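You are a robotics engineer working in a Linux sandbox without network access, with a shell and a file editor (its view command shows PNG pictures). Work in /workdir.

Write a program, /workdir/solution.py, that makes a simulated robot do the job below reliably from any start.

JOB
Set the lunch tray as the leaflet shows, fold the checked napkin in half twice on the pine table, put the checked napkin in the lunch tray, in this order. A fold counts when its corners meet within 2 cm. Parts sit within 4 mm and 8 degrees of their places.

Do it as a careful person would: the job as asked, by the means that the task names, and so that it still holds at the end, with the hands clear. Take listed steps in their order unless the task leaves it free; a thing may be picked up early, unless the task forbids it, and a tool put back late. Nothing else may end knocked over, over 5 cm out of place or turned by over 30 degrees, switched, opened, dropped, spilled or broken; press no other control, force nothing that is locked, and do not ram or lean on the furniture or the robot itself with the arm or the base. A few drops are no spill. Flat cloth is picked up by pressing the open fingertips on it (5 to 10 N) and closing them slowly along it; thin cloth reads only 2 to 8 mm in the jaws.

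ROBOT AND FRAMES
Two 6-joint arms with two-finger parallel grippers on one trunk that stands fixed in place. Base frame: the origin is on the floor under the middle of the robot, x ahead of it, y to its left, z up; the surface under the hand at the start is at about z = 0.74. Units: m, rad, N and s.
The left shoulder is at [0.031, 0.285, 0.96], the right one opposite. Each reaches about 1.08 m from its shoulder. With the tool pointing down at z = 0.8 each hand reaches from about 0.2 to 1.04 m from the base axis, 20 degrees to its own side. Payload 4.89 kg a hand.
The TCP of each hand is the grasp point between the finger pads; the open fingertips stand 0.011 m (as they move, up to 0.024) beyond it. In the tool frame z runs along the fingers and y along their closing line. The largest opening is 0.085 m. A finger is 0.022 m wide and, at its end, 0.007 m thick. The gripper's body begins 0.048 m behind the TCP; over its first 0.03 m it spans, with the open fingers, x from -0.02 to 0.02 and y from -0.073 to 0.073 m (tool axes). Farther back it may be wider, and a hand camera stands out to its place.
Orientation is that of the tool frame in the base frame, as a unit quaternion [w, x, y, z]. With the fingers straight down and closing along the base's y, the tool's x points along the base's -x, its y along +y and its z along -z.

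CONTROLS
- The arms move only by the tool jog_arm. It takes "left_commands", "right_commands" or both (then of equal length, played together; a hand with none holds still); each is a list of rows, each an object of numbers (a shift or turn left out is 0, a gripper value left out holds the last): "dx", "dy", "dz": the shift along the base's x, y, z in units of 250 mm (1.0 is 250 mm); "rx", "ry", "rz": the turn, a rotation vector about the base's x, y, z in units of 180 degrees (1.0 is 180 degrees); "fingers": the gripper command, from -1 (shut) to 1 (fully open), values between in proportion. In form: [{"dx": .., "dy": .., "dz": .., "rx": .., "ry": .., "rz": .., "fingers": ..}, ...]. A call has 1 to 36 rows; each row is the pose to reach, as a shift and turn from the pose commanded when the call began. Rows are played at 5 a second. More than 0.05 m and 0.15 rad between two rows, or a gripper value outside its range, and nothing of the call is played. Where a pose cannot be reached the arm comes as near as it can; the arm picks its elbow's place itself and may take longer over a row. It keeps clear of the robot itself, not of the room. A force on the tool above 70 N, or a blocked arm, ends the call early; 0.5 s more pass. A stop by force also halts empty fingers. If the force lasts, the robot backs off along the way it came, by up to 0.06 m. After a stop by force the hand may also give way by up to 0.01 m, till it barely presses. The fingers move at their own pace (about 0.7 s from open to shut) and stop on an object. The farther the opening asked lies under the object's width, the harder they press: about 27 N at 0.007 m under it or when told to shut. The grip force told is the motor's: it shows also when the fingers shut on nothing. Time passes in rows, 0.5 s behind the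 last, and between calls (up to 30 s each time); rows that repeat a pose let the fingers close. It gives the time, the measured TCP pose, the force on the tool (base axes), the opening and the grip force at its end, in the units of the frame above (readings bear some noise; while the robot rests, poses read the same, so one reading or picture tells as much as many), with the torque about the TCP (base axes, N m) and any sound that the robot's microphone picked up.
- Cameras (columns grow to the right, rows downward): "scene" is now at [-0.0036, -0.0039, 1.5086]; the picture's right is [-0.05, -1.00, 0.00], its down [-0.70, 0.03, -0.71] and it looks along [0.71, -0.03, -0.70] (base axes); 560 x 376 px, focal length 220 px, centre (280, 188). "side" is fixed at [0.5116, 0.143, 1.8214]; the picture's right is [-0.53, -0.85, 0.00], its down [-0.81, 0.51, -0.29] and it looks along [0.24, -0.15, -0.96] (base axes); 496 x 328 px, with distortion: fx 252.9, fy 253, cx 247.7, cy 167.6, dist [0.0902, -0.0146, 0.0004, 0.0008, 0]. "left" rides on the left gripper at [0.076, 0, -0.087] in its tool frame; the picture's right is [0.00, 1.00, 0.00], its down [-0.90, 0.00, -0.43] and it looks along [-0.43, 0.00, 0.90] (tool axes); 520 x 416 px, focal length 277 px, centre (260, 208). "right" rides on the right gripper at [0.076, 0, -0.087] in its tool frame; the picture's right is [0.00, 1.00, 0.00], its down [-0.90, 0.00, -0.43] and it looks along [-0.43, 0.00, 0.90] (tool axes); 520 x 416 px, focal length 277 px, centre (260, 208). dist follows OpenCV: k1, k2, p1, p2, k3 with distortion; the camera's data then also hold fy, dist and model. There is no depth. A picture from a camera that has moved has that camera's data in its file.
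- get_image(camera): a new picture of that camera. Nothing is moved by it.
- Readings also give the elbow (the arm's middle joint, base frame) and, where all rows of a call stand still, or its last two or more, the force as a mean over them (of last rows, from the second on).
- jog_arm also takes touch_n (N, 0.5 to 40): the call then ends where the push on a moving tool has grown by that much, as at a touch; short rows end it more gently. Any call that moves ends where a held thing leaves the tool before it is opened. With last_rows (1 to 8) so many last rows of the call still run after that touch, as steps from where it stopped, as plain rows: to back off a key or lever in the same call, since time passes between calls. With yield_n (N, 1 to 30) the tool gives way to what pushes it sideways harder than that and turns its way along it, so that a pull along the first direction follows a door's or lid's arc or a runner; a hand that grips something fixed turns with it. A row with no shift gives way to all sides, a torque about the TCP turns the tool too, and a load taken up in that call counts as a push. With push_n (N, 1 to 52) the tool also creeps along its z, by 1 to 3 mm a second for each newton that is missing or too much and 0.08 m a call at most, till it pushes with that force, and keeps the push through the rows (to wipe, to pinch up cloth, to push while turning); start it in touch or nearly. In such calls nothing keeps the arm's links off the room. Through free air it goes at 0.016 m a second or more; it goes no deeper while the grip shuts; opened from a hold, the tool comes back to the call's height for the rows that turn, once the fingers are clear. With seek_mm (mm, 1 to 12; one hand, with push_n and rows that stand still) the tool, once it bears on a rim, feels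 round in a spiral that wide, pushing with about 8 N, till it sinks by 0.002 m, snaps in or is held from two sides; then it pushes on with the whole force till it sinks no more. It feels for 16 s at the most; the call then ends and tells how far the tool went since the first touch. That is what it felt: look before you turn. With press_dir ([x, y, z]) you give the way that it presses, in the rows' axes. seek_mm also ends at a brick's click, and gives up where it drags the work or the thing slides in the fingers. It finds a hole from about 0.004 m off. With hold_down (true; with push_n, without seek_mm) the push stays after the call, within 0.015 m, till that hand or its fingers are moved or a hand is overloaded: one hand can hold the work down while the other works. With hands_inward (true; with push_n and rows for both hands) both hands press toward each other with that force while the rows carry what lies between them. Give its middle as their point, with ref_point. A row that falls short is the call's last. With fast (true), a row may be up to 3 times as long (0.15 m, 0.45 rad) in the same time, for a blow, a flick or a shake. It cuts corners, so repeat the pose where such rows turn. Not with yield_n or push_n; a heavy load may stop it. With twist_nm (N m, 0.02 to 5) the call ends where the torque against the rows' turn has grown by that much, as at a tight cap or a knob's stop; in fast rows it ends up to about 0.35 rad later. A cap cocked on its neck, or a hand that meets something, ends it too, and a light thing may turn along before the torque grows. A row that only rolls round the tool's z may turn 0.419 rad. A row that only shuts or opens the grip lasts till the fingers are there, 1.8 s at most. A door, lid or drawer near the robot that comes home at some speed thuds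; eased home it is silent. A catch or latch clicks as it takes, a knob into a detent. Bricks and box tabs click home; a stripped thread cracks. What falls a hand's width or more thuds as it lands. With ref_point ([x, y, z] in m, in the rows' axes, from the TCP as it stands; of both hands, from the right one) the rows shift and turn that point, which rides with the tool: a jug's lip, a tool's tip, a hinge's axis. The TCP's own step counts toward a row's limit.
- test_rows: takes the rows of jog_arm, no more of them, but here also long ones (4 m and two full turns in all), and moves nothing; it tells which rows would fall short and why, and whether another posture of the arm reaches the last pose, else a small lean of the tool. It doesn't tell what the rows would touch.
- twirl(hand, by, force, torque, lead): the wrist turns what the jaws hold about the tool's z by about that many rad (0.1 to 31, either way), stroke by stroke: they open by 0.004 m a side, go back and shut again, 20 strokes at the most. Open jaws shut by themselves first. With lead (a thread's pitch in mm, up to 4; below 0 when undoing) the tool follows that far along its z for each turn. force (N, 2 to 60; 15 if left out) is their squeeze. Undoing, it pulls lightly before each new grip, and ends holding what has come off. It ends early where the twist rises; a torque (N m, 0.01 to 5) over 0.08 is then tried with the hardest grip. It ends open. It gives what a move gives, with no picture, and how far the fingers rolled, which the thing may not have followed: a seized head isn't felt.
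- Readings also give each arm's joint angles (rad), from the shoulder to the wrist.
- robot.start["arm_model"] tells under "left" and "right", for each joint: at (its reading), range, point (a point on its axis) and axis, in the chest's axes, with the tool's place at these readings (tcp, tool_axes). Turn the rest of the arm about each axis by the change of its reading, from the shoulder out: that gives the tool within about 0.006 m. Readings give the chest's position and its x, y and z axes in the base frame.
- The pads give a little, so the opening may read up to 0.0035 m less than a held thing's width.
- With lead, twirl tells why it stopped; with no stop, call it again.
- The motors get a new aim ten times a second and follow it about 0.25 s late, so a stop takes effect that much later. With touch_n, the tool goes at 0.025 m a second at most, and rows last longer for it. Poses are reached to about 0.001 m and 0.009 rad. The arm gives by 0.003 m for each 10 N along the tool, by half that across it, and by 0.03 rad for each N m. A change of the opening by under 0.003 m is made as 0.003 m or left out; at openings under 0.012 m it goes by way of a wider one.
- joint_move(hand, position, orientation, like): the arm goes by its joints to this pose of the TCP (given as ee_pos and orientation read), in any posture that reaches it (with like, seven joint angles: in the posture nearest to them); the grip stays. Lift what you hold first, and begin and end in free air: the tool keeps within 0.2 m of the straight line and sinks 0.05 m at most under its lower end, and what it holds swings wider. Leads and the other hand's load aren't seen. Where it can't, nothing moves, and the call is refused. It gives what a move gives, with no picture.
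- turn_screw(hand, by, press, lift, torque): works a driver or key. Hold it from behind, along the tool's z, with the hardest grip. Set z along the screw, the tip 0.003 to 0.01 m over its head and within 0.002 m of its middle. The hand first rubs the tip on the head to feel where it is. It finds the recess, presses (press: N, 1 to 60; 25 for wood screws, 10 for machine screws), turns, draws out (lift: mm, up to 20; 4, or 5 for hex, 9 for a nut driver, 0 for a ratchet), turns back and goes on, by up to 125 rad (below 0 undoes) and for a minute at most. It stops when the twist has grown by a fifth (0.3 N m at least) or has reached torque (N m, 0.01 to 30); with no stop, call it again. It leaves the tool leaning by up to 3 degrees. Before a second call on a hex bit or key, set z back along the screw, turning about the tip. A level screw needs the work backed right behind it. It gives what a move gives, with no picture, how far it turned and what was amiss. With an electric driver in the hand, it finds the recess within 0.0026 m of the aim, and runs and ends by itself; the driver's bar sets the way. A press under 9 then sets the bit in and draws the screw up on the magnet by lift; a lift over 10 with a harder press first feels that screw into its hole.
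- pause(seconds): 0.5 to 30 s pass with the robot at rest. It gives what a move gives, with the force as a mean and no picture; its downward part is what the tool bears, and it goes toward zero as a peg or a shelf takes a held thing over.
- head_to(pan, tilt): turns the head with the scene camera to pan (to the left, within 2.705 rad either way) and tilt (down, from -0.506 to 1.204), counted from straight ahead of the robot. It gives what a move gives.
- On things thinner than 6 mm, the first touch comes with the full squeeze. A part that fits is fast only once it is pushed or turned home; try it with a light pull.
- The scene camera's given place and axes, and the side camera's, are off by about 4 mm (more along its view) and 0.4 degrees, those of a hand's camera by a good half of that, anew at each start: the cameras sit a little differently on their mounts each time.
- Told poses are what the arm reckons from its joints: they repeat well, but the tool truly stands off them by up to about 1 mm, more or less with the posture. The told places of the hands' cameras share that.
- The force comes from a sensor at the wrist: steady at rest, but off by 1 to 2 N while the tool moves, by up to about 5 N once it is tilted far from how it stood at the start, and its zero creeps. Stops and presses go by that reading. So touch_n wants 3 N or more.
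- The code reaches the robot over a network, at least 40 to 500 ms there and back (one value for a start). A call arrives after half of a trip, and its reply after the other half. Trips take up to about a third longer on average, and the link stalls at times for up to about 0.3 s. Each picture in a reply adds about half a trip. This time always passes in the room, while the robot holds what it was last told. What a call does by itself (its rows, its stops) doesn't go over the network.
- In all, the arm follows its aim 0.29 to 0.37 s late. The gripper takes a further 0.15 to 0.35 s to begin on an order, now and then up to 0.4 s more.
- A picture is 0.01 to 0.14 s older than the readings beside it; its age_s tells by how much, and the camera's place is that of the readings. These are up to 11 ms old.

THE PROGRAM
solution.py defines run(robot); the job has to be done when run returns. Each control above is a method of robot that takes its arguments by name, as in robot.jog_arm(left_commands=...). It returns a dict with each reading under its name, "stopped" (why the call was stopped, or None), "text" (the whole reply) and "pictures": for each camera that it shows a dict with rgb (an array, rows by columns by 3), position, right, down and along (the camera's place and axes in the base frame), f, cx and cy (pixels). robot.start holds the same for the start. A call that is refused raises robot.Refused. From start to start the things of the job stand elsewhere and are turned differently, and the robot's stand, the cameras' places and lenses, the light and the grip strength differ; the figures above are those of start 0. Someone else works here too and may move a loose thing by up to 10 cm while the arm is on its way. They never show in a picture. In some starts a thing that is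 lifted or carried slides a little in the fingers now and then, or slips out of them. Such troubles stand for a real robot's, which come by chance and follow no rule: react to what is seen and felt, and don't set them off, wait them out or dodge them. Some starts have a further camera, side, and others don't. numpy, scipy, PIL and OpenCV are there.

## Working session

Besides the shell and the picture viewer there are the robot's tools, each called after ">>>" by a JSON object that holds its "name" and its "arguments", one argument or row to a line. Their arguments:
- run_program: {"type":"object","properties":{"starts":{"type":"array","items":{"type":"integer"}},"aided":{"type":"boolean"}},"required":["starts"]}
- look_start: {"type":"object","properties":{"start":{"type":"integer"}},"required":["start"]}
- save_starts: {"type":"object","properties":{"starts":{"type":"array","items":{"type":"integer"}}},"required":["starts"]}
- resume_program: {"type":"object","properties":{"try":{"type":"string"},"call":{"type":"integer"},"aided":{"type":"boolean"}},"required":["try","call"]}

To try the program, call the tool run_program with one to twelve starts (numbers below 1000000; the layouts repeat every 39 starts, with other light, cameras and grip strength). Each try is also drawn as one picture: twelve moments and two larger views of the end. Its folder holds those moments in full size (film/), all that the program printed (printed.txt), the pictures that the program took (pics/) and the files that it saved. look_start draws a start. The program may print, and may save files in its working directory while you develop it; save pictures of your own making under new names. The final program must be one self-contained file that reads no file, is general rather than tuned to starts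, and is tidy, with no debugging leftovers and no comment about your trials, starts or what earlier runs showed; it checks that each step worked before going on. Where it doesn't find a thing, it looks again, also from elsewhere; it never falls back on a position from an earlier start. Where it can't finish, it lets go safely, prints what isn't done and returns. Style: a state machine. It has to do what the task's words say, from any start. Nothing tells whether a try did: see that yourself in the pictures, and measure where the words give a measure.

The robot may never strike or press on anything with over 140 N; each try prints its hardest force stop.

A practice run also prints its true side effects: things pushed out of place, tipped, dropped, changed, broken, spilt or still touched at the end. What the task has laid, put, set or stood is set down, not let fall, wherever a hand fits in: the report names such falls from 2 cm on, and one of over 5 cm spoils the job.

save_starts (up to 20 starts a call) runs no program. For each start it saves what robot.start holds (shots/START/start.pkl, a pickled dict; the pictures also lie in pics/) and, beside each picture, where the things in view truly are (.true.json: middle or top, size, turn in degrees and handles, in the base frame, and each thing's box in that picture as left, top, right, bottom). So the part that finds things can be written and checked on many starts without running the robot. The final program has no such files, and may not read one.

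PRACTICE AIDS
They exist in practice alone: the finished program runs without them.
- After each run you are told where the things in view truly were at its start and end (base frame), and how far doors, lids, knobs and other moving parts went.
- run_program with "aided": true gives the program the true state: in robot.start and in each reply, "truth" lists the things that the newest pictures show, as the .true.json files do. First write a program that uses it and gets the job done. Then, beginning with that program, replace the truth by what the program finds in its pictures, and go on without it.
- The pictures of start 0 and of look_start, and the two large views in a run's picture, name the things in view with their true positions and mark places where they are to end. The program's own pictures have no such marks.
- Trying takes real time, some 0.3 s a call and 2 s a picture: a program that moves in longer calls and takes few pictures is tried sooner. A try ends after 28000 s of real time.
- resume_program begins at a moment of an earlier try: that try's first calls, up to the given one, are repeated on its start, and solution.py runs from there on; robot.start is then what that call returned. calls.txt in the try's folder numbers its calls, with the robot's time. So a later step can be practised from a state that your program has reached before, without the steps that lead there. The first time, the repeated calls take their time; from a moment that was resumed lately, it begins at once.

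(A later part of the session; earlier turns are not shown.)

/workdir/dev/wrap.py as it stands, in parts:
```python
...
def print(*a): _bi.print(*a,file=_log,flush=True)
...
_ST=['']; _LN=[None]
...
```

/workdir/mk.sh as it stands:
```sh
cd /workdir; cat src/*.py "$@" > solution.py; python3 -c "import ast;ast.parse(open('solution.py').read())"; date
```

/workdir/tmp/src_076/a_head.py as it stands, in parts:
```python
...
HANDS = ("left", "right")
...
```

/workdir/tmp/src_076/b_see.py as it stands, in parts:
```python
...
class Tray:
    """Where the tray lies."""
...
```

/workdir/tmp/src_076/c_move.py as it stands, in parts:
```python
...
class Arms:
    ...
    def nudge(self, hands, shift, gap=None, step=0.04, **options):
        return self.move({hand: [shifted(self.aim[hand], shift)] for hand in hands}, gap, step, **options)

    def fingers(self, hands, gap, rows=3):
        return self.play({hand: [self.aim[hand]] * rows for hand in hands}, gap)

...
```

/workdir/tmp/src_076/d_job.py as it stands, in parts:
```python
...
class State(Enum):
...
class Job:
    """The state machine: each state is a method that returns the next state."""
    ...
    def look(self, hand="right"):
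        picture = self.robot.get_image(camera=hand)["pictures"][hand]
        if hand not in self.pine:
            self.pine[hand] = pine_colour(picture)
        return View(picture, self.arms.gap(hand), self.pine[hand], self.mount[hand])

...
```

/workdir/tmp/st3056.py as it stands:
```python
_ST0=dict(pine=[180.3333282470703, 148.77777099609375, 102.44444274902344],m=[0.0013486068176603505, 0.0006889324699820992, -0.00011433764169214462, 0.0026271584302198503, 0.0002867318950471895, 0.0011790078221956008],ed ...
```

>>> {"name": "run_program", "arguments": {
  "starts": [14,9,26,30,16,17,1,5,12,29,8,35],
  "aided": true
}}

```text
start 14: the program ran to its end; ended at 66 s after 26 calls; force stops 0; side effects: none; picture: runs/081_start14/film.png
truly, at the start (base frame, m): olive jar middle [0.643, -0.15, 0.766], turned -24.0 degrees; tiramisu jar middle [0.734, -0.526, 0.771], turned -43.0 degrees; small glass middle [0.682, -0.435, 0.777], turned 12.0 degrees; lemonade bottle middle [0.861, -0.543, 0.809], turned 162.0 degrees; salt cellar middle [0.969, -0.422, 0.768], turned 113.0 degrees; pepper pot middle [0.9, -0.42, 0.768], turned 61.0 degrees; checked napkin middle [0.784, 0.124, 0.74], its own corners [[0.59, 0.259, 0.741], [0.648, -0.059, 0.741], [0.967, -0.007, 0.741], [0.909, 0.311, 0.741]], 100% lying open; pine table top [0.942, -0.02, 0.74], turned -90.0 degrees; lunch tray top [0.813, -0.223, 0.746], turned -90.0 degrees; lunch tray middle [0.844, -0.245, 0.754], turned -90.0 degrees
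truly, at the end (base frame, m): olive jar middle [0.643, -0.15, 0.766], turned -24.0 degrees; tiramisu jar middle [0.734, -0.526, 0.771], turned -43.0 degrees; small glass middle [0.682, -0.435, 0.777], turned 12.0 degrees; lemonade bottle middle [0.861, -0.543, 0.809], turned 162.0 degrees; salt cellar middle [0.969, -0.422, 0.768], turned 113.0 degrees; pepper pot middle [0.9, -0.42, 0.768], turned 61.0 degrees; checked napkin middle [0.729, 0.061, 0.741], its own corners [[0.901, 0.138, 0.742], [0.577, 0.142, 0.742], [0.568, 0.138, 0.737], [0.89, 0.132, 0.741]], 53% lying open; pine table top [0.942, -0.02, 0.74], turned -90.0 degrees; lunch tray top [0.813, -0.223, 0.746], turned -90.0 degrees; leaflet middle [1.125, -0.029, 0.873], turned -86.0 degrees; lunch tray middle [0.844, -0.245, 0.754], turned -90.0 degrees

start 9: the program ran to its end; ended at 73 s after 26 calls; force stops 0; side effects: none; picture: runs/081_start9/film.png
truly, at the start (base frame, m): olive jar middle [0.665, -0.434, 0.766], turned 159.0 degrees; tiramisu jar middle [0.646, -0.243, 0.771], turned -2.0 degrees; small glass middle [0.723, -0.342, 0.777], turned 23.0 degrees; lemonade bottle middle [0.862, -0.354, 0.809], turned -94.0 degrees; salt cellar middle [0.936, -0.471, 0.768], turned -146.0 degrees; pepper pot middle [0.649, -0.147, 0.768], turned -162.0 degrees; checked napkin middle [0.773, 0.223, 0.74], its own corners [[0.61, 0.392, 0.741], [0.605, 0.07, 0.741], [0.928, 0.059, 0.741], [0.932, 0.382, 0.741]], 100% lying open; pine table top [0.942, 0.08, 0.74], turned -90.0 degrees; lunch tray top [0.813, -0.123, 0.746], turned -90.0 degrees; lunch tray middle [0.844, -0.145, 0.754], turned -90.0 degrees
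truly, at the end (base frame, m): olive jar middle [0.665, -0.434, 0.766], turned 159.0 degrees; tiramisu jar middle [0.646, -0.243, 0.771], turned -2.0 degrees; small glass middle [0.723, -0.342, 0.777], turned 23.0 degrees; lemonade bottle middle [0.862, -0.354, 0.809], turned -94.0 degrees; salt cellar middle [0.936, -0.471, 0.768], turned -146.0 degrees; pepper pot middle [0.649, -0.147, 0.768], turned -162.0 degrees; checked napkin middle [0.733, 0.088, 0.741], its own corners [[0.905, 0.162, 0.742], [0.581, 0.172, 0.742], [0.573, 0.169, 0.74], [0.896, 0.155, 0.741]], 53% lying open; pine table top [0.942, 0.08, 0.74], turned -90.0 degrees; lunch tray top [0.813, -0.123, 0.746], turned -90.0 degrees; lunch tray middle [0.844, -0.145, 0.754], turned -90.0 degrees; leaflet middle [1.133, 0.161, 0.873], turned -81.0 degrees

start 26: the program ran to its end; ended at 70 s after 26 calls; force stops 0; side effects: none; picture: runs/081_start26/film.png
truly, at the start (base frame, m): olive jar middle [0.638, -0.202, 0.766], turned 24.0 degrees; tiramisu jar middle [0.688, -0.379, 0.771], turned 71.0 degrees; small glass middle [0.737, -0.522, 0.777], turned 144.0 degrees; lemonade bottle middle [0.991, -0.396, 0.809], turned 11.0 degrees; salt cellar middle [0.668, -0.488, 0.768], turned -6.0 degrees; pepper pot middle [0.865, -0.37, 0.768], turned 49.0 degrees; checked napkin middle [0.815, 0.164, 0.74], its own corners [[0.669, 0.35, 0.741], [0.633, 0.029, 0.741], [0.953, -0.014, 0.741], [0.989, 0.307, 0.741]], 100% lying open; pine table top [0.942, 0.03, 0.74], turned -90.0 degrees; lunch tray top [0.813, -0.173, 0.746], turned -90.0 degrees; lunch tray middle [0.844, -0.195, 0.754], turned -90.0 degrees
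truly, at the end (base frame, m): olive jar middle [0.638, -0.202, 0.766], turned 24.0 degrees; tiramisu jar middle [0.688, -0.379, 0.771], turned 71.0 degrees; small glass middle [0.737, -0.522, 0.777], turned 144.0 degrees; lemonade bottle middle [0.991, -0.396, 0.809], turned 11.0 degrees; salt cellar middle [0.668, -0.488, 0.768], turned -6.0 degrees; pepper pot middle [0.865, -0.37, 0.768], turned 49.0 degrees; checked napkin middle [0.733, 0.072, 0.741], its own corners [[0.904, 0.149, 0.742], [0.58, 0.153, 0.742], [0.57, 0.148, 0.739], [0.892, 0.144, 0.741]], 54% lying open; pine table top [0.942, 0.03, 0.74], turned -90.0 degrees; lunch tray top [0.813, -0.173, 0.746], turned -90.0 degrees; lunch tray middle [0.844, -0.195, 0.754], turned -90.0 degrees; leaflet middle [1.166, -0.042, 0.873], turned -96.0 degrees

start 30: the program ran to its end; ended at 64 s after 27 calls; force stops 0; side effects: none; picture: runs/081_start30/film.png
truly, at the start (base frame, m): olive jar middle [0.607, -0.153, 0.766], turned -106.0 degrees; tiramisu jar middle [0.584, -0.238, 0.771], turned 163.0 degrees; small glass middle [0.678, -0.473, 0.777], turned -105.0 degrees; lemonade bottle middle [0.818, -0.486, 0.809], turned 110.0 degrees; salt cellar middle [0.626, -0.371, 0.768], turned 4.0 degrees; pepper pot middle [0.908, -0.375, 0.768], turned 63.0 degrees; checked napkin middle [0.769, 0.175, 0.74], its own corners [[0.546, 0.252, 0.741], [0.688, -0.038, 0.741], [0.981, 0.099, 0.741], [0.838, 0.389, 0.741]], 100% lying open; pine table top [0.892, 0.03, 0.74], turned -90.0 degrees; lunch tray top [0.763, -0.173, 0.746], turned -90.0 degrees; lunch tray middle [0.794, -0.195, 0.754], turned -90.0 degrees
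truly, at the end (base frame, m): olive jar middle [0.607, -0.153, 0.766], turned -106.0 degrees; tiramisu jar middle [0.584, -0.238, 0.771], turned 163.0 degrees; small glass middle [0.678, -0.473, 0.777], turned -105.0 degrees; lemonade bottle middle [0.818, -0.486, 0.809], turned 110.0 degrees; salt cellar middle [0.626, -0.371, 0.768], turned 4.0 degrees; pepper pot middle [0.908, -0.375, 0.768], turned 63.0 degrees; checked napkin middle [0.683, 0.041, 0.741], its own corners [[0.854, 0.12, 0.742], [0.531, 0.122, 0.742], [0.52, 0.118, 0.739], [0.842, 0.112, 0.741]], 53% lying open; pine table top [0.892, 0.03, 0.74], turned -90.0 degrees; lunch tray top [0.763, -0.173, 0.746], turned -90.0 degrees; lunch tray middle [0.794, -0.195, 0.754], turned -90.0 degrees; leaflet middle [1.115, -0.055, 0.873], turned -94.0 degrees

start 16: the program ran to its end; ended at 111 s after 37 calls; force stops 0; side effects: none; picture: runs/081_start16/film.png
truly, at the start (base frame, m): olive jar middle [0.69, -0.35, 0.766], turned 99.0 degrees; tiramisu jar middle [0.698, -0.135, 0.771], turned -131.0 degrees; small glass middle [0.937, -0.471, 0.777], turned -117.0 degrees; lemonade bottle middle [0.952, -0.383, 0.809], turned -106.0 degrees; salt cellar middle [0.674, -0.265, 0.768], turned -32.0 degrees; pepper pot middle [0.771, -0.473, 0.768], turned -137.0 degrees; checked napkin middle [0.867, 0.175, 0.74], its own corners [[0.702, 0.342, 0.741], [0.701, 0.02, 0.741], [1.024, 0.013, 0.741], [1.024, 0.336, 0.741]], 100% lying open; pine table top [0.992, 0.03, 0.74], turned -90.0 degrees; lunch tray top [0.863, -0.173, 0.746], turned -90.0 degrees; lunch tray middle [0.894, -0.195, 0.754], turned -90.0 degrees
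truly, at the end (base frame, m): olive jar middle [0.69, -0.35, 0.766], turned 99.0 degrees; tiramisu jar middle [0.698, -0.135, 0.771], turned -131.0 degrees; small glass middle [0.937, -0.471, 0.777], turned -117.0 degrees; lemonade bottle middle [0.952, -0.383, 0.809], turned -106.0 degrees; salt cellar middle [0.674, -0.265, 0.768], turned -32.0 degrees; pepper pot middle [0.771, -0.473, 0.768], turned -137.0 degrees; checked napkin middle [0.781, 0.161, 0.741], its own corners [[0.953, 0.239, 0.742], [0.629, 0.241, 0.742], [0.619, 0.238, 0.738], [0.942, 0.234, 0.741]], 53% lying open; pine table top [0.992, 0.03, 0.74], turned -90.0 degrees; lunch tray top [0.863, -0.173, 0.746], turned -90.0 degrees; leaflet middle [1.176, -0.031, 0.873], turned -89.0 degrees; lunch tray middle [0.894, -0.195, 0.754], turned -90.0 degrees

start 17: the program ran to its end; ended at 64 s after 25 calls; force stops 0; side effects: none; picture: runs/081_start17/film.png
truly, at the start (base frame, m): olive jar middle [0.569, -0.483, 0.766], turned -28.0 degrees; tiramisu jar middle [0.547, -0.122, 0.771], turned -64.0 degrees; small glass middle [0.558, -0.406, 0.777], turned -90.0 degrees; lemonade bottle middle [0.823, -0.479, 0.809], turned 50.0 degrees; salt cellar middle [0.523, -0.271, 0.768], turned -81.0 degrees; pepper pot middle [0.655, -0.425, 0.768], turned 121.0 degrees; checked napkin middle [0.742, 0.099, 0.74], its own corners [[0.543, 0.225, 0.741], [0.615, -0.09, 0.741], [0.931, -0.024, 0.741], [0.858, 0.291, 0.741]], 100% lying open; pine table top [0.842, -0.02, 0.74], turned -90.0 degrees; lunch tray top [0.713, -0.223, 0.746], turned -90.0 degrees; lunch tray middle [0.744, -0.245, 0.754], turned -90.0 degrees
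truly, at the end (base frame, m): olive jar middle [0.569, -0.483, 0.766], turned -28.0 degrees; tiramisu jar middle [0.547, -0.122, 0.771], turned -64.0 degrees; small glass middle [0.558, -0.406, 0.777], turned -90.0 degrees; lemonade bottle middle [0.823, -0.479, 0.809], turned 50.0 degrees; salt cellar middle [0.523, -0.271, 0.768], turned -81.0 degrees; pepper pot middle [0.655, -0.425, 0.768], turned 121.0 degrees; checked napkin middle [0.632, -0.009, 0.741], its own corners [[0.803, 0.069, 0.742], [0.48, 0.072, 0.742], [0.469, 0.069, 0.738], [0.793, 0.064, 0.741]], 53% lying open; pine table top [0.842, -0.02, 0.74], turned -90.0 degrees; lunch tray top [0.713, -0.223, 0.746], turned -90.0 degrees; lunch tray middle [0.744, -0.245, 0.754], turned -90.0 degrees; leaflet middle [1.039, -0.118, 0.873], turned -103.0 degrees

start 1: the program ran to its end; ended at 69 s after 27 calls; force stops 0; side effects: none; picture: runs/081_start1/film.png
truly, at the start (base frame, m): olive jar middle [0.554, -0.02, 0.766], turned -29.0 degrees; tiramisu jar middle [0.531, 0.063, 0.771], turned 170.0 degrees; small glass middle [0.855, -0.295, 0.777], turned 55.0 degrees; lemonade bottle middle [0.617, -0.249, 0.809], turned 132.0 degrees; salt cellar middle [0.57, -0.083, 0.768], turned 156.0 degrees; pepper pot middle [0.534, -0.156, 0.768], turned 136.0 degrees; checked napkin middle [0.714, 0.37, 0.74], its own corners [[0.578, 0.563, 0.741], [0.525, 0.244, 0.741], [0.843, 0.185, 0.741], [0.895, 0.504, 0.741]], 100% lying open; pine table top [0.842, 0.18, 0.74], turned -90.0 degrees; lunch tray top [0.713, -0.023, 0.746], turned -90.0 degrees; lunch tray middle [0.744, -0.045, 0.754], turned -90.0 degrees
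truly, at the end (base frame, m): olive jar middle [0.554, -0.02, 0.766], turned -29.0 degrees; tiramisu jar middle [0.531, 0.063, 0.771], turned 170.0 degrees; small glass middle [0.855, -0.295, 0.777], turned 55.0 degrees; lemonade bottle middle [0.617, -0.249, 0.809], turned 132.0 degrees; salt cellar middle [0.57, -0.083, 0.768], turned 156.0 degrees; pepper pot middle [0.534, -0.156, 0.768], turned 136.0 degrees; checked napkin middle [0.635, 0.191, 0.741], its own corners [[0.806, 0.27, 0.742], [0.482, 0.271, 0.742], [0.473, 0.268, 0.741], [0.796, 0.262, 0.741]], 53% lying open; pine table top [0.842, 0.18, 0.74], turned -90.0 degrees; lunch tray top [0.713, -0.023, 0.746], turned -90.0 degrees; leaflet middle [1.001, 0.078, 0.873], turned -92.0 degrees; lunch tray middle [0.744, -0.045, 0.754], turned -90.0 degrees

start 5: the program ran to its end; ended at 99 s after 38 calls; force stops 0; side effects: none; picture: runs/081_start5/film.png
truly, at the start (base frame, m): olive jar middle [0.705, -0.045, 0.766], turned 41.0 degrees; tiramisu jar middle [0.696, -0.162, 0.771], turned 2.0 degrees; small glass middle [0.749, -0.422, 0.777], turned -67.0 degrees; lemonade bottle middle [0.74, -0.329, 0.809], turned 175.0 degrees; salt cellar middle [0.837, -0.384, 0.768], turned 131.0 degrees; pepper pot middle [0.941, -0.312, 0.768], turned -166.0 degrees; checked napkin middle [0.879, 0.206, 0.74], its own corners [[0.677, 0.329, 0.741], [0.756, 0.015, 0.741], [1.07, 0.088, 0.741], [0.991, 0.401, 0.741]], 100% lying open; pine table top [0.992, 0.08, 0.74], turned -90.0 degrees; lunch tray top [0.863, -0.123, 0.746], turned -90.0 degrees
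truly, at the end (base frame, m): olive jar middle [0.705, -0.045, 0.766], turned 41.0 degrees; tiramisu jar middle [0.696, -0.162, 0.771], turned 2.0 degrees; small glass middle [0.749, -0.422, 0.777], turned -67.0 degrees; lemonade bottle middle [0.74, -0.329, 0.809], turned 175.0 degrees; salt cellar middle [0.837, -0.384, 0.768], turned 131.0 degrees; pepper pot middle [0.941, -0.312, 0.768], turned -166.0 degrees; checked napkin middle [0.767, 0.18, 0.741], its own corners [[0.939, 0.256, 0.742], [0.615, 0.256, 0.74], [0.616, 0.253, 0.717], [0.926, 0.253, 0.741]], 51% lying open; pine table top [0.992, 0.08, 0.74], turned -90.0 degrees; lunch tray top [0.863, -0.123, 0.746], turned -90.0 degrees; leaflet middle [1.194, -0.011, 0.873], turned -99.0 degrees; lunch tray middle [0.894, -0.145, 0.754], turned -90.0 degrees

start 12: the program ran to its end; ended at 103 s after 37 calls; force stops 0; side effects: none; picture: runs/081_start12/film.png
truly, at the start (base frame, m): olive jar middle [0.698, -0.07, 0.766], turned -90.0 degrees; tiramisu jar middle [0.706, -0.006, 0.771], turned -104.0 degrees; small glass middle [0.761, -0.367, 0.777], turned 0.0 degrees; lemonade bottle middle [0.853, -0.308, 0.809], turned 100.0 degrees; salt cellar middle [0.931, -0.274, 0.768], turned -76.0 degrees; pepper pot middle [0.695, -0.166, 0.768], turned 124.0 degrees; checked napkin middle [0.874, 0.277, 0.74], its own corners [[0.759, 0.484, 0.741], [0.673, 0.172, 0.741], [0.982, 0.079, 0.741], [1.069, 0.391, 0.741]], 100% lying open; pine table top [0.992, 0.13, 0.74], turned -90.0 degrees; lunch tray top [0.863, -0.073, 0.746], turned -90.0 degrees
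truly, at the end (base frame, m): olive jar middle [0.698, -0.07, 0.766], turned -90.0 degrees; tiramisu jar middle [0.706, -0.006, 0.771], turned -104.0 degrees; small glass middle [0.761, -0.367, 0.777], turned 0.0 degrees; lemonade bottle middle [0.853, -0.308, 0.809], turned 100.0 degrees; salt cellar middle [0.931, -0.274, 0.768], turned -76.0 degrees; pepper pot middle [0.695, -0.166, 0.768], turned 124.0 degrees; checked napkin middle [0.771, 0.171, 0.741], its own corners [[0.943, 0.249, 0.742], [0.619, 0.251, 0.742], [0.611, 0.249, 0.731], [0.931, 0.245, 0.741]], 53% lying open; pine table top [0.992, 0.13, 0.74], turned -90.0 degrees; lunch tray top [0.863, -0.073, 0.746], turned -90.0 degrees; lunch tray middle [0.894, -0.095, 0.754], turned -90.0 degrees; leaflet middle [1.184, 0.138, 0.873], turned -93.0 degrees

start 29: the program ran to its end; ended at 100 s after 37 calls; force stops 0; side effects: none; picture: runs/081_start29/film.png
truly, at the start (base frame, m): olive jar middle [0.62, -0.094, 0.766], turned 97.0 degrees; tiramisu jar middle [0.655, 0.077, 0.771], turned 8.0 degrees; small glass middle [0.891, -0.256, 0.777], turned 60.0 degrees; lemonade bottle middle [0.677, -0.243, 0.809], turned -126.0 degrees; salt cellar middle [0.784, -0.228, 0.768], turned 170.0 degrees; pepper pot middle [0.752, -0.359, 0.768], turned 155.0 degrees; checked napkin middle [0.785, 0.317, 0.74], its own corners [[0.624, 0.489, 0.741], [0.616, 0.166, 0.741], [0.938, 0.152, 0.741], [0.946, 0.475, 0.741]], 100% lying open; pine table top [0.942, 0.18, 0.74], turned -90.0 degrees; lunch tray top [0.813, -0.023, 0.746], turned -90.0 degrees; red connector middle [0.627, -0.834, 0.748], turned -3.0 degrees; blue connector middle [0.673, -0.834, 0.748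], turned -3.0 degrees
truly, at the end (base frame, m): olive jar middle [0.62, -0.094, 0.766], turned 97.0 degrees; tiramisu jar middle [0.655, 0.077, 0.771], turned 8.0 degrees; small glass middle [0.891, -0.256, 0.777], turned 60.0 degrees; lemonade bottle middle [0.677, -0.243, 0.809], turned -126.0 degrees; salt cellar middle [0.784, -0.228, 0.768], turned 170.0 degrees; pepper pot middle [0.752, -0.359, 0.768], turned 155.0 degrees; checked napkin middle [0.73, 0.192, 0.741], its own corners [[0.9, 0.271, 0.742], [0.576, 0.272, 0.742], [0.569, 0.27, 0.737], [0.891, 0.261, 0.741]], 53% lying open; pine table top [0.942, 0.18, 0.74], turned -90.0 degrees; lunch tray top [0.813, -0.023, 0.746], turned -90.0 degrees; lunch tray middle [0.844, -0.045, 0.754], turned -90.0 degrees; leaflet middle [1.131, 0.27, 0.873], turned -81.0 degrees

start 8: the program ran to its end; ended at 99 s after 37 calls; force stops 0; side effects: none; picture: runs/081_start8/film.png
truly, at the start (base frame, m): olive jar middle [0.845, -0.286, 0.766], turned 148.0 degrees; tiramisu jar middle [0.658, -0.001, 0.771], turned -97.0 degrees; small glass middle [0.692, -0.254, 0.777], turned 95.0 degrees; lemonade bottle middle [0.729, -0.342, 0.809], turned -99.0 degrees; salt cellar middle [0.943, -0.252, 0.768], turned -84.0 degrees; pepper pot middle [0.605, -0.19, 0.768], turned 132.0 degrees; checked napkin middle [0.783, 0.3, 0.74], its own corners [[0.617, 0.468, 0.741], [0.617, 0.145, 0.741], [0.939, 0.139, 0.741], [0.939, 0.462, 0.741]], 100% lying open; pine table top [0.942, 0.18, 0.74], turned -90.0 degrees; lunch tray top [0.813, -0.023, 0.746], turned -90.0 degrees; lunch tray middle [0.844, -0.045, 0.754], turned -90.0 degrees
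truly, at the end (base frame, m): olive jar middle [0.845, -0.286, 0.766], turned 148.0 degrees; tiramisu jar middle [0.658, -0.001, 0.771], turned -97.0 degrees; small glass middle [0.692, -0.254, 0.777], turned 95.0 degrees; lemonade bottle middle [0.729, -0.342, 0.809], turned -99.0 degrees; salt cellar middle [0.943, -0.252, 0.768], turned -84.0 degrees; pepper pot middle [0.605, -0.19, 0.768], turned 132.0 degrees; checked napkin middle [0.723, 0.191, 0.741], its own corners [[0.894, 0.27, 0.742], [0.57, 0.271, 0.741], [0.563, 0.268, 0.735], [0.883, 0.262, 0.741]], 53% lying open; pine table top [0.942, 0.18, 0.74], turned -90.0 degrees; lunch tray top [0.813, -0.023, 0.746], turned -90.0 degrees; lunch tray middle [0.844, -0.045, 0.754], turned -90.0 degrees; leaflet middle [1.142, 0.246, 0.873], turned -89.0 degrees

start 35: the program ran to its end; ended at 65 s after 25 calls; force stops 0; side effects: none; picture: runs/081_start35/film.png
truly, at the start (base frame, m): olive jar middle [0.655, -0.33, 0.766], turned -163.0 degrees; tiramisu jar middle [0.624, -0.239, 0.771], turned -17.0 degrees; small glass middle [0.65, -0.418, 0.777], turned 71.0 degrees; lemonade bottle middle [0.936, -0.411, 0.809], turned 0.0 degrees; salt cellar middle [0.746, -0.423, 0.768], turned -155.0 degrees; pepper pot middle [0.816, -0.396, 0.768], turned -75.0 degrees; checked napkin middle [0.826, 0.21, 0.74], its own corners [[0.718, 0.421, 0.741], [0.621, 0.112, 0.741], [0.927, 0.009, 0.741], [1.024, 0.317, 0.741]], 100% lying open; pine table top [0.942, 0.03, 0.74], turned -90.0 degrees; lunch tray top [0.813, -0.173, 0.746], turned -90.0 degrees
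truly, at the end (base frame, m): olive jar middle [0.655, -0.33, 0.766], turned -163.0 degrees; tiramisu jar middle [0.624, -0.239, 0.771], turned -17.0 degrees; small glass middle [0.65, -0.418, 0.777], turned 71.0 degrees; lemonade bottle middle [0.936, -0.411, 0.809], turned 0.0 degrees; salt cellar middle [0.746, -0.423, 0.768], turned -155.0 degrees; pepper pot middle [0.816, -0.396, 0.768], turned -75.0 degrees; checked napkin middle [0.736, 0.061, 0.741], its own corners [[0.906, 0.14, 0.742], [0.582, 0.142, 0.742], [0.575, 0.138, 0.741], [0.898, 0.133, 0.741]], 53% lying open; pine table top [0.942, 0.03, 0.74], turned -90.0 degrees; lunch tray top [0.813, -0.173, 0.746], turned -90.0 degrees; lunch tray middle [0.844, -0.195, 0.754], turned -90.0 degrees; leaflet middle [1.139, 0.11, 0.873], turned -99.0 degrees
```

```bash
cd /workdir && python3 dev/pinch.py 081 | sed 's/  */ /g'; grep -h "est offset" runs/081_*/log.txt | tr '\n' ' '
```

```text
081_start1 {'lr': (20, 6)} L( 0.7 -19.7) R( -1.1 6.6) g['22', '40'] pull[ 18 16 -15 -16] 0-3[10 8] 1-2[9 3]
081_start12 {'lr': (5, 16)} L( -0.6 -5.1) R( -2.0 16.1) g['15', '19'] pull[ 17 16 -17 -18] 0-3[12 4] 1-2[8 2]
081_start14 {'lr': (16, 10)} L( -1.6 -16.7) R( -2.5 9.9) g['20', '20'] pull[ 16 15 -17 -18] 0-3[11 6] 1-2[9 4]
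081_start16 {'lr': (16, 10)} L( -1.6 -16.2) R( -1.9 10.4) g['16', '16'] pull[ 16 15 -17 -19] 0-3[11 5] 1-2[10 3]
081_start17 {'lr': (18, 9)} L( -0.1 -18.6) R( -0.6 9.1) g['19', '19'] pull[ 17 16 -17 -17] 0-3[10 5] 1-2[11 3]
081_start26 {'lr': (16, 8)} L( 0.3 -16.7) R( -2.1 8.0) g['19', '19'] pull[ 18 15 -16 -16] 0-3[12 5] 1-2[10 5]
081_start29 {'lr': (22, 16)} L( -0.3 -22.2) R( -1.3 16.3) g['21', '21'] pull[ 16 16 -16 -18] 0-3[ 9 10] 1-2[7 2]
081_start30 {'lr': (16, 7)} L( 0.3 -16.5) R( -1.5 7.2) g['20', '20'] pull[ 18 15 -17 -17] 0-3[12 8] 1-2[11 4]
081_start35 {'lr': (24, 10)} L( 3.8 -23.6) R( 0.6 10.5) g['20', '20'] pull[ 18 18 -17 -17] 0-3[8 7] 1-2[7 4]
081_start5 {'lr': (7, 11)} L( -1.2 -7.3) R( -2.2 11.8) g['16', '16'] pull[ 18 15 -20 -19] 0-3[13 3] 1-2[-1 3]
081_start8 {'lr': (16, 24)} L( 0.7 -15.8) R( -0.5 24.2) g['23', '19'] pull[ 17 17 -17 -19] 0-3[11 8] 1-2[7 3]
081_start9 {'lr': (16, 9)} L( -1.1 -16.3) R( -2.1 8.9) g['20', '43'] pull[ 18 17 -15 -18] 0-3[9 7] 1-2[8 3]
    est offset along v -1.0     est offset along v -1.3     est offset along v -1.9     est offset along v -1.2     est offset along v 0.1     est offset along v 0.9     est offset along v 0.3     est offset along v -0.1     est offset along v 0.5     est offset along v -1.7     est offset along v -1.1     est offset along v -2.2 
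```

```bash
cd /workdir && cat > dev/lift.py <<'E'
def _from_pinch(self):
    self.pine['right']=np.array(_ST0['pine'],np.float32); self.mount['right']=np.array(_ST0['m']); self.edge=_ST0['edge']; self.tray=Tray(*_ST0['tray'])
    _ST[0]='FIRST_FOLD'
    l,r=self.arms.aim['left'],self.arms.aim['right']; print(l,r)
    self.look(); self.look('left')
    for dz in (0.03,0.05,0.05,0.04,0.02):
        self.arms.nudge(HANDS,dz*Z,step=0.016); self.look()
    self.look('left')
    self.arms.fingers(HANDS,None,rows=15); self.look()
    return State.DONE
Job.survey=_from_pinch
E
sh mk.sh dev/wrap.py tmp/st3056.py dev/lift.py
```

```text
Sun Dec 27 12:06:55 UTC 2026
```

>>> {"name": "resume_program", "arguments": {
  "try": "076_start3056",
  "call": 119,
  "aided": true
}}

```text
start 3056: the program ran to its end; ended at 237 s after 15 calls; force stops 0; side effects: lunch napkin is still touched; picture: runs/082_start3056/film.png
truly, at the start (base frame, m): olive jar middle [0.643, -0.15, 0.766], turned -24.0 degrees; tiramisu jar middle [0.734, -0.526, 0.771], turned -43.0 degrees; small glass middle [0.682, -0.435, 0.777], turned 12.0 degrees; lemonade bottle middle [0.861, -0.543, 0.809], turned 162.0 degrees; salt cellar middle [0.969, -0.422, 0.768], turned 113.0 degrees; pepper pot middle [0.9, -0.42, 0.768], turned 61.0 degrees; checked napkin middle [0.784, 0.124, 0.74], its own corners [[0.59, 0.259, 0.741], [0.648, -0.059, 0.741], [0.967, -0.007, 0.741], [0.909, 0.311, 0.741]], 100% lying open; pine table top [0.942, -0.02, 0.74], turned -90.0 degrees; lunch tray top [0.813, -0.223, 0.746], turned -90.0 degrees
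truly, at the end (base frame, m): olive jar middle [0.949, -0.15, 0.772], turned -17.0 degrees; tiramisu jar middle [0.949, -0.212, 0.777], turned 29.0 degrees; small glass middle [0.949, -0.276, 0.783], turned 79.0 degrees; lemonade bottle middle [0.949, -0.337, 0.815], turned 177.0 degrees; salt cellar middle [0.85, -0.35, 0.774], turned 88.0 degrees; pepper pot middle [0.769, -0.349, 0.774], turned 15.0 degrees; checked napkin middle [0.778, 0.123, 0.858], its own corners [[0.736, 0.289, 0.781], [0.796, -0.028, 0.786], [0.813, -0.037, 0.785], [0.755, 0.279, 0.782]], 10% lying open; pine table top [0.942, -0.02, 0.74], turned -90.0 degrees; lunch tray top [0.813, -0.223, 0.746], turned -90.0 degrees; lunch tray middle [0.844, -0.245, 0.754], turned -90.0 degrees; leaflet middle [1.125, -0.029, 0.873], turned -86.0 degrees
```

```bash
cd /workdir && cp tmp/final_076.py solution.py; cut -c1-200 runs/082_start3056/log.txt | grep -v "picture"; python3 - <<'E'
import cv2,glob,numpy as np
F=sorted(glob.glob('runs/082_start3056/pics/*.png')); print(F)
ims=[cv2.imread(f) for f in F][-9:]
cv2.imwrite('tmp/v1.png',np.vstack([np.hstack(ims[i:i+3]) for i in (0,3,6)]))
E
```

```text
TUNE {}
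[0.7511 0.268  0.765  4.8922 0.0018 0.0041] [ 0.8027 -0.0218  0.7651  4.8881 -0.0013  0.0015]
      nap (25 263 1) (81 -56 1) (366 -12 1) (309 306 1) spread 438
  #3 t227 l3 [0.7506, 0.2683, 0.7916] F[-0.2, -1.2, -0.1] g0.0024 r3 [0.802, -0.0226, 0.7909] F[-0.3, 2.1, 0.0] g0.0024  
      nap (27 266 1) (82 -53 1) (361 -13 1) (301 305 1) spread 435
  #5 t228 l5 [0.7507, 0.2683, 0.8412] F[0.2, -1.6, -0.2] g0.0024 r5 [0.8023, -0.0223, 0.8408] F[-0.4, 1.3, -0.3] g0.0024  
      nap (65 274 1) (110 -46 1) (326 -19 1) (267 299 1) spread 392
  #7 t230 l5 [0.7507, 0.2685, 0.892] F[-0.1, -1.5, 0.1] g0.0024 r5 [0.8014, -0.0224, 0.891] F[-0.6, 2.1, -0.1] g0.0024  
      nap (115 281 1) (167 -37 1) (272 -29 1) (211 288 1) spread 347
  #9 t232 l4 [0.7506, 0.2679, 0.9312] F[-0.2, -1.7, 0.2] g0.0024 r4 [0.802, -0.023, 0.9312] F[-0.5, 2.4, -1.3] g0.0024  
      nap (159 289 20) (221 -27 27) (232 -38 26) (177 279 21) spread 335
      nap (158 289 20) (219 -28 27) (229 -38 26) (174 279 21) spread 335
  #11 t233 l3 [0.7502, 0.2684, 0.9518] F[-0.2, -1.3, -0.1] g0.0024 r3 [0.802, -0.0221, 0.951] F[-0.4, 1.0, -0.9] g0.0024  
      nap (154 290 41) (217 -27 47) (230 -37 46) (172 279 42) spread 336
      nap (155 290 41) (214 -28 46) (231 -37 45) (174 279 42) spread 336
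  #14 t237 l15 [0.7502, 0.2684, 0.9516] F[-0.2, -1.1, -0.1] g0.0024 r15 [0.802, -0.0222, 0.9508] F[-0.1, 1.0, -0.6] g0.0024  
END
['runs/082_start3056/pics/147_right.png', 'runs/082_start3056/pics/148_left.png', 'runs/082_start3056/pics/150_right.png', 'runs/082_start3056/pics/153_right.png', 'runs/082_start3056/pics/155_right.png', 'runs/082_start3056/pics/157_right.png', 'runs/082_start3056/pics/159_right.png', 'runs/082_start3056/pics/160_left.png', 'runs/082_start3056/pics/162_right.png']
```

View /workdir/tmp/v1.png

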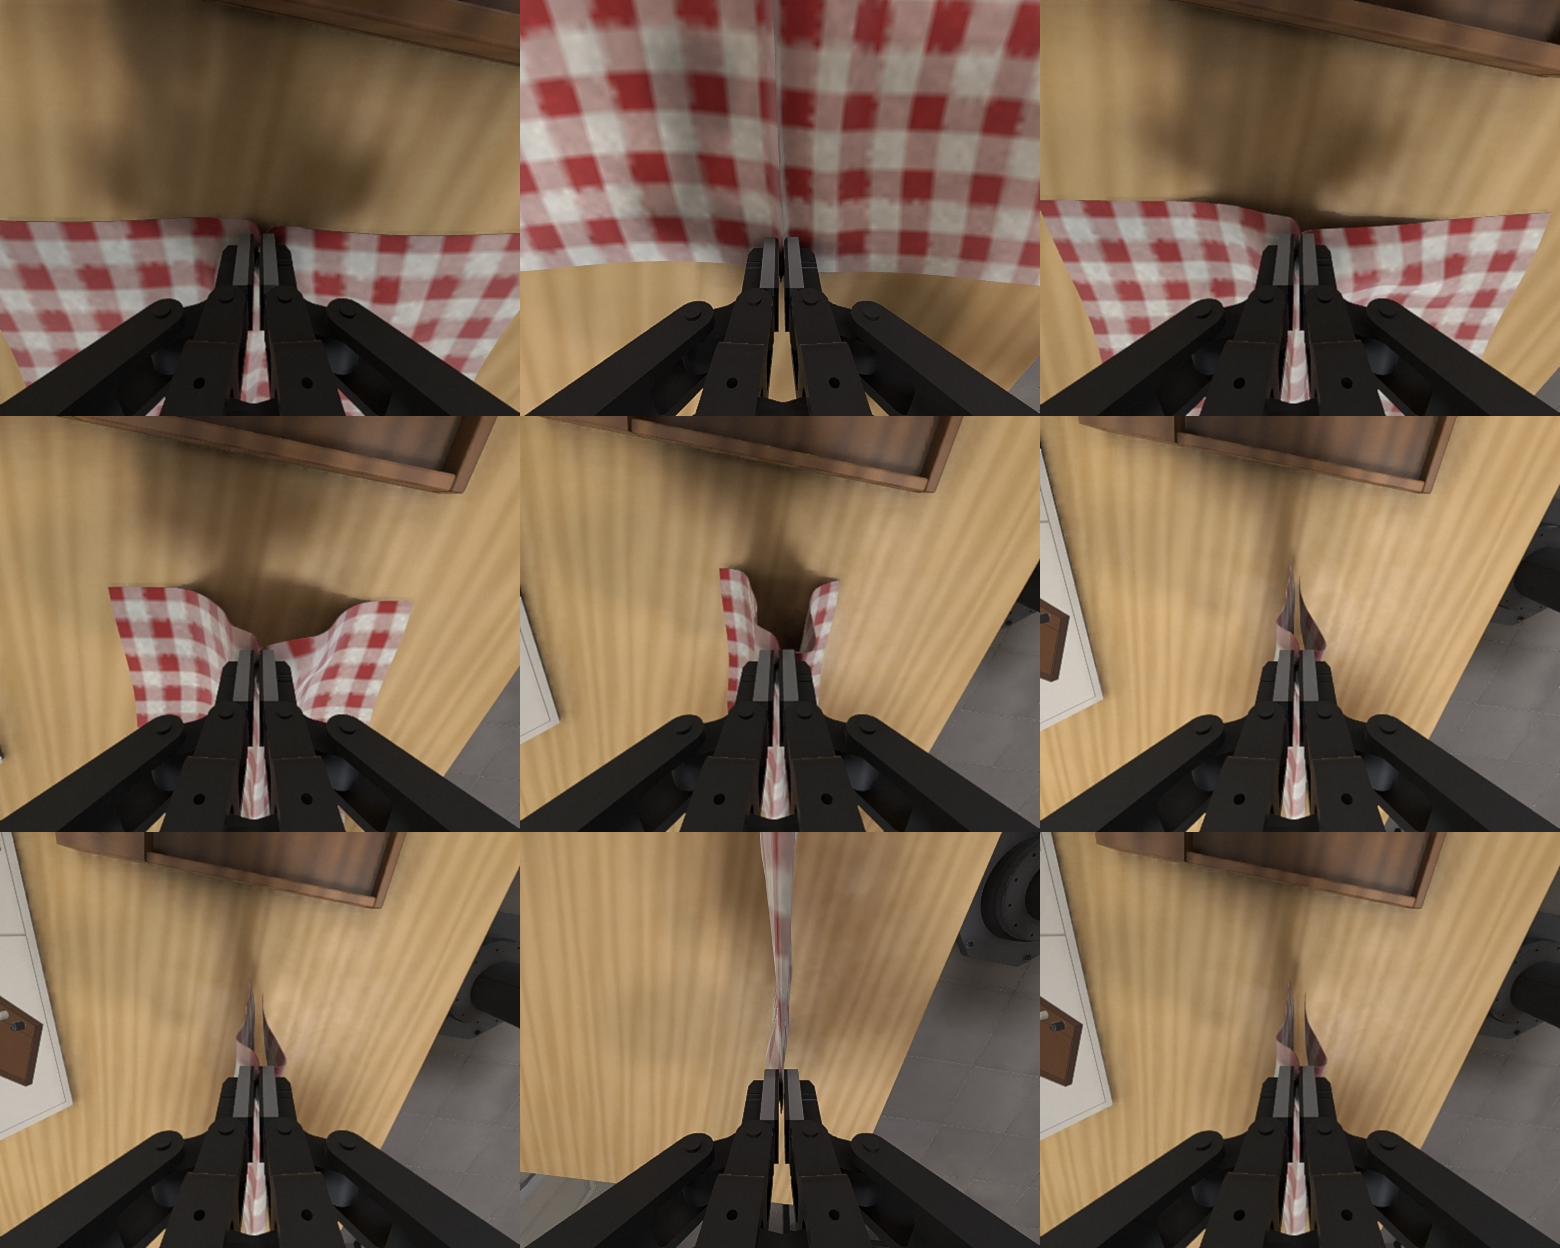

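```bash
cd /workdir && sh mk.sh && cmp solution.py tmp/final_076.py && echo same
```

```text
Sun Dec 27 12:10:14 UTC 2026
same
```

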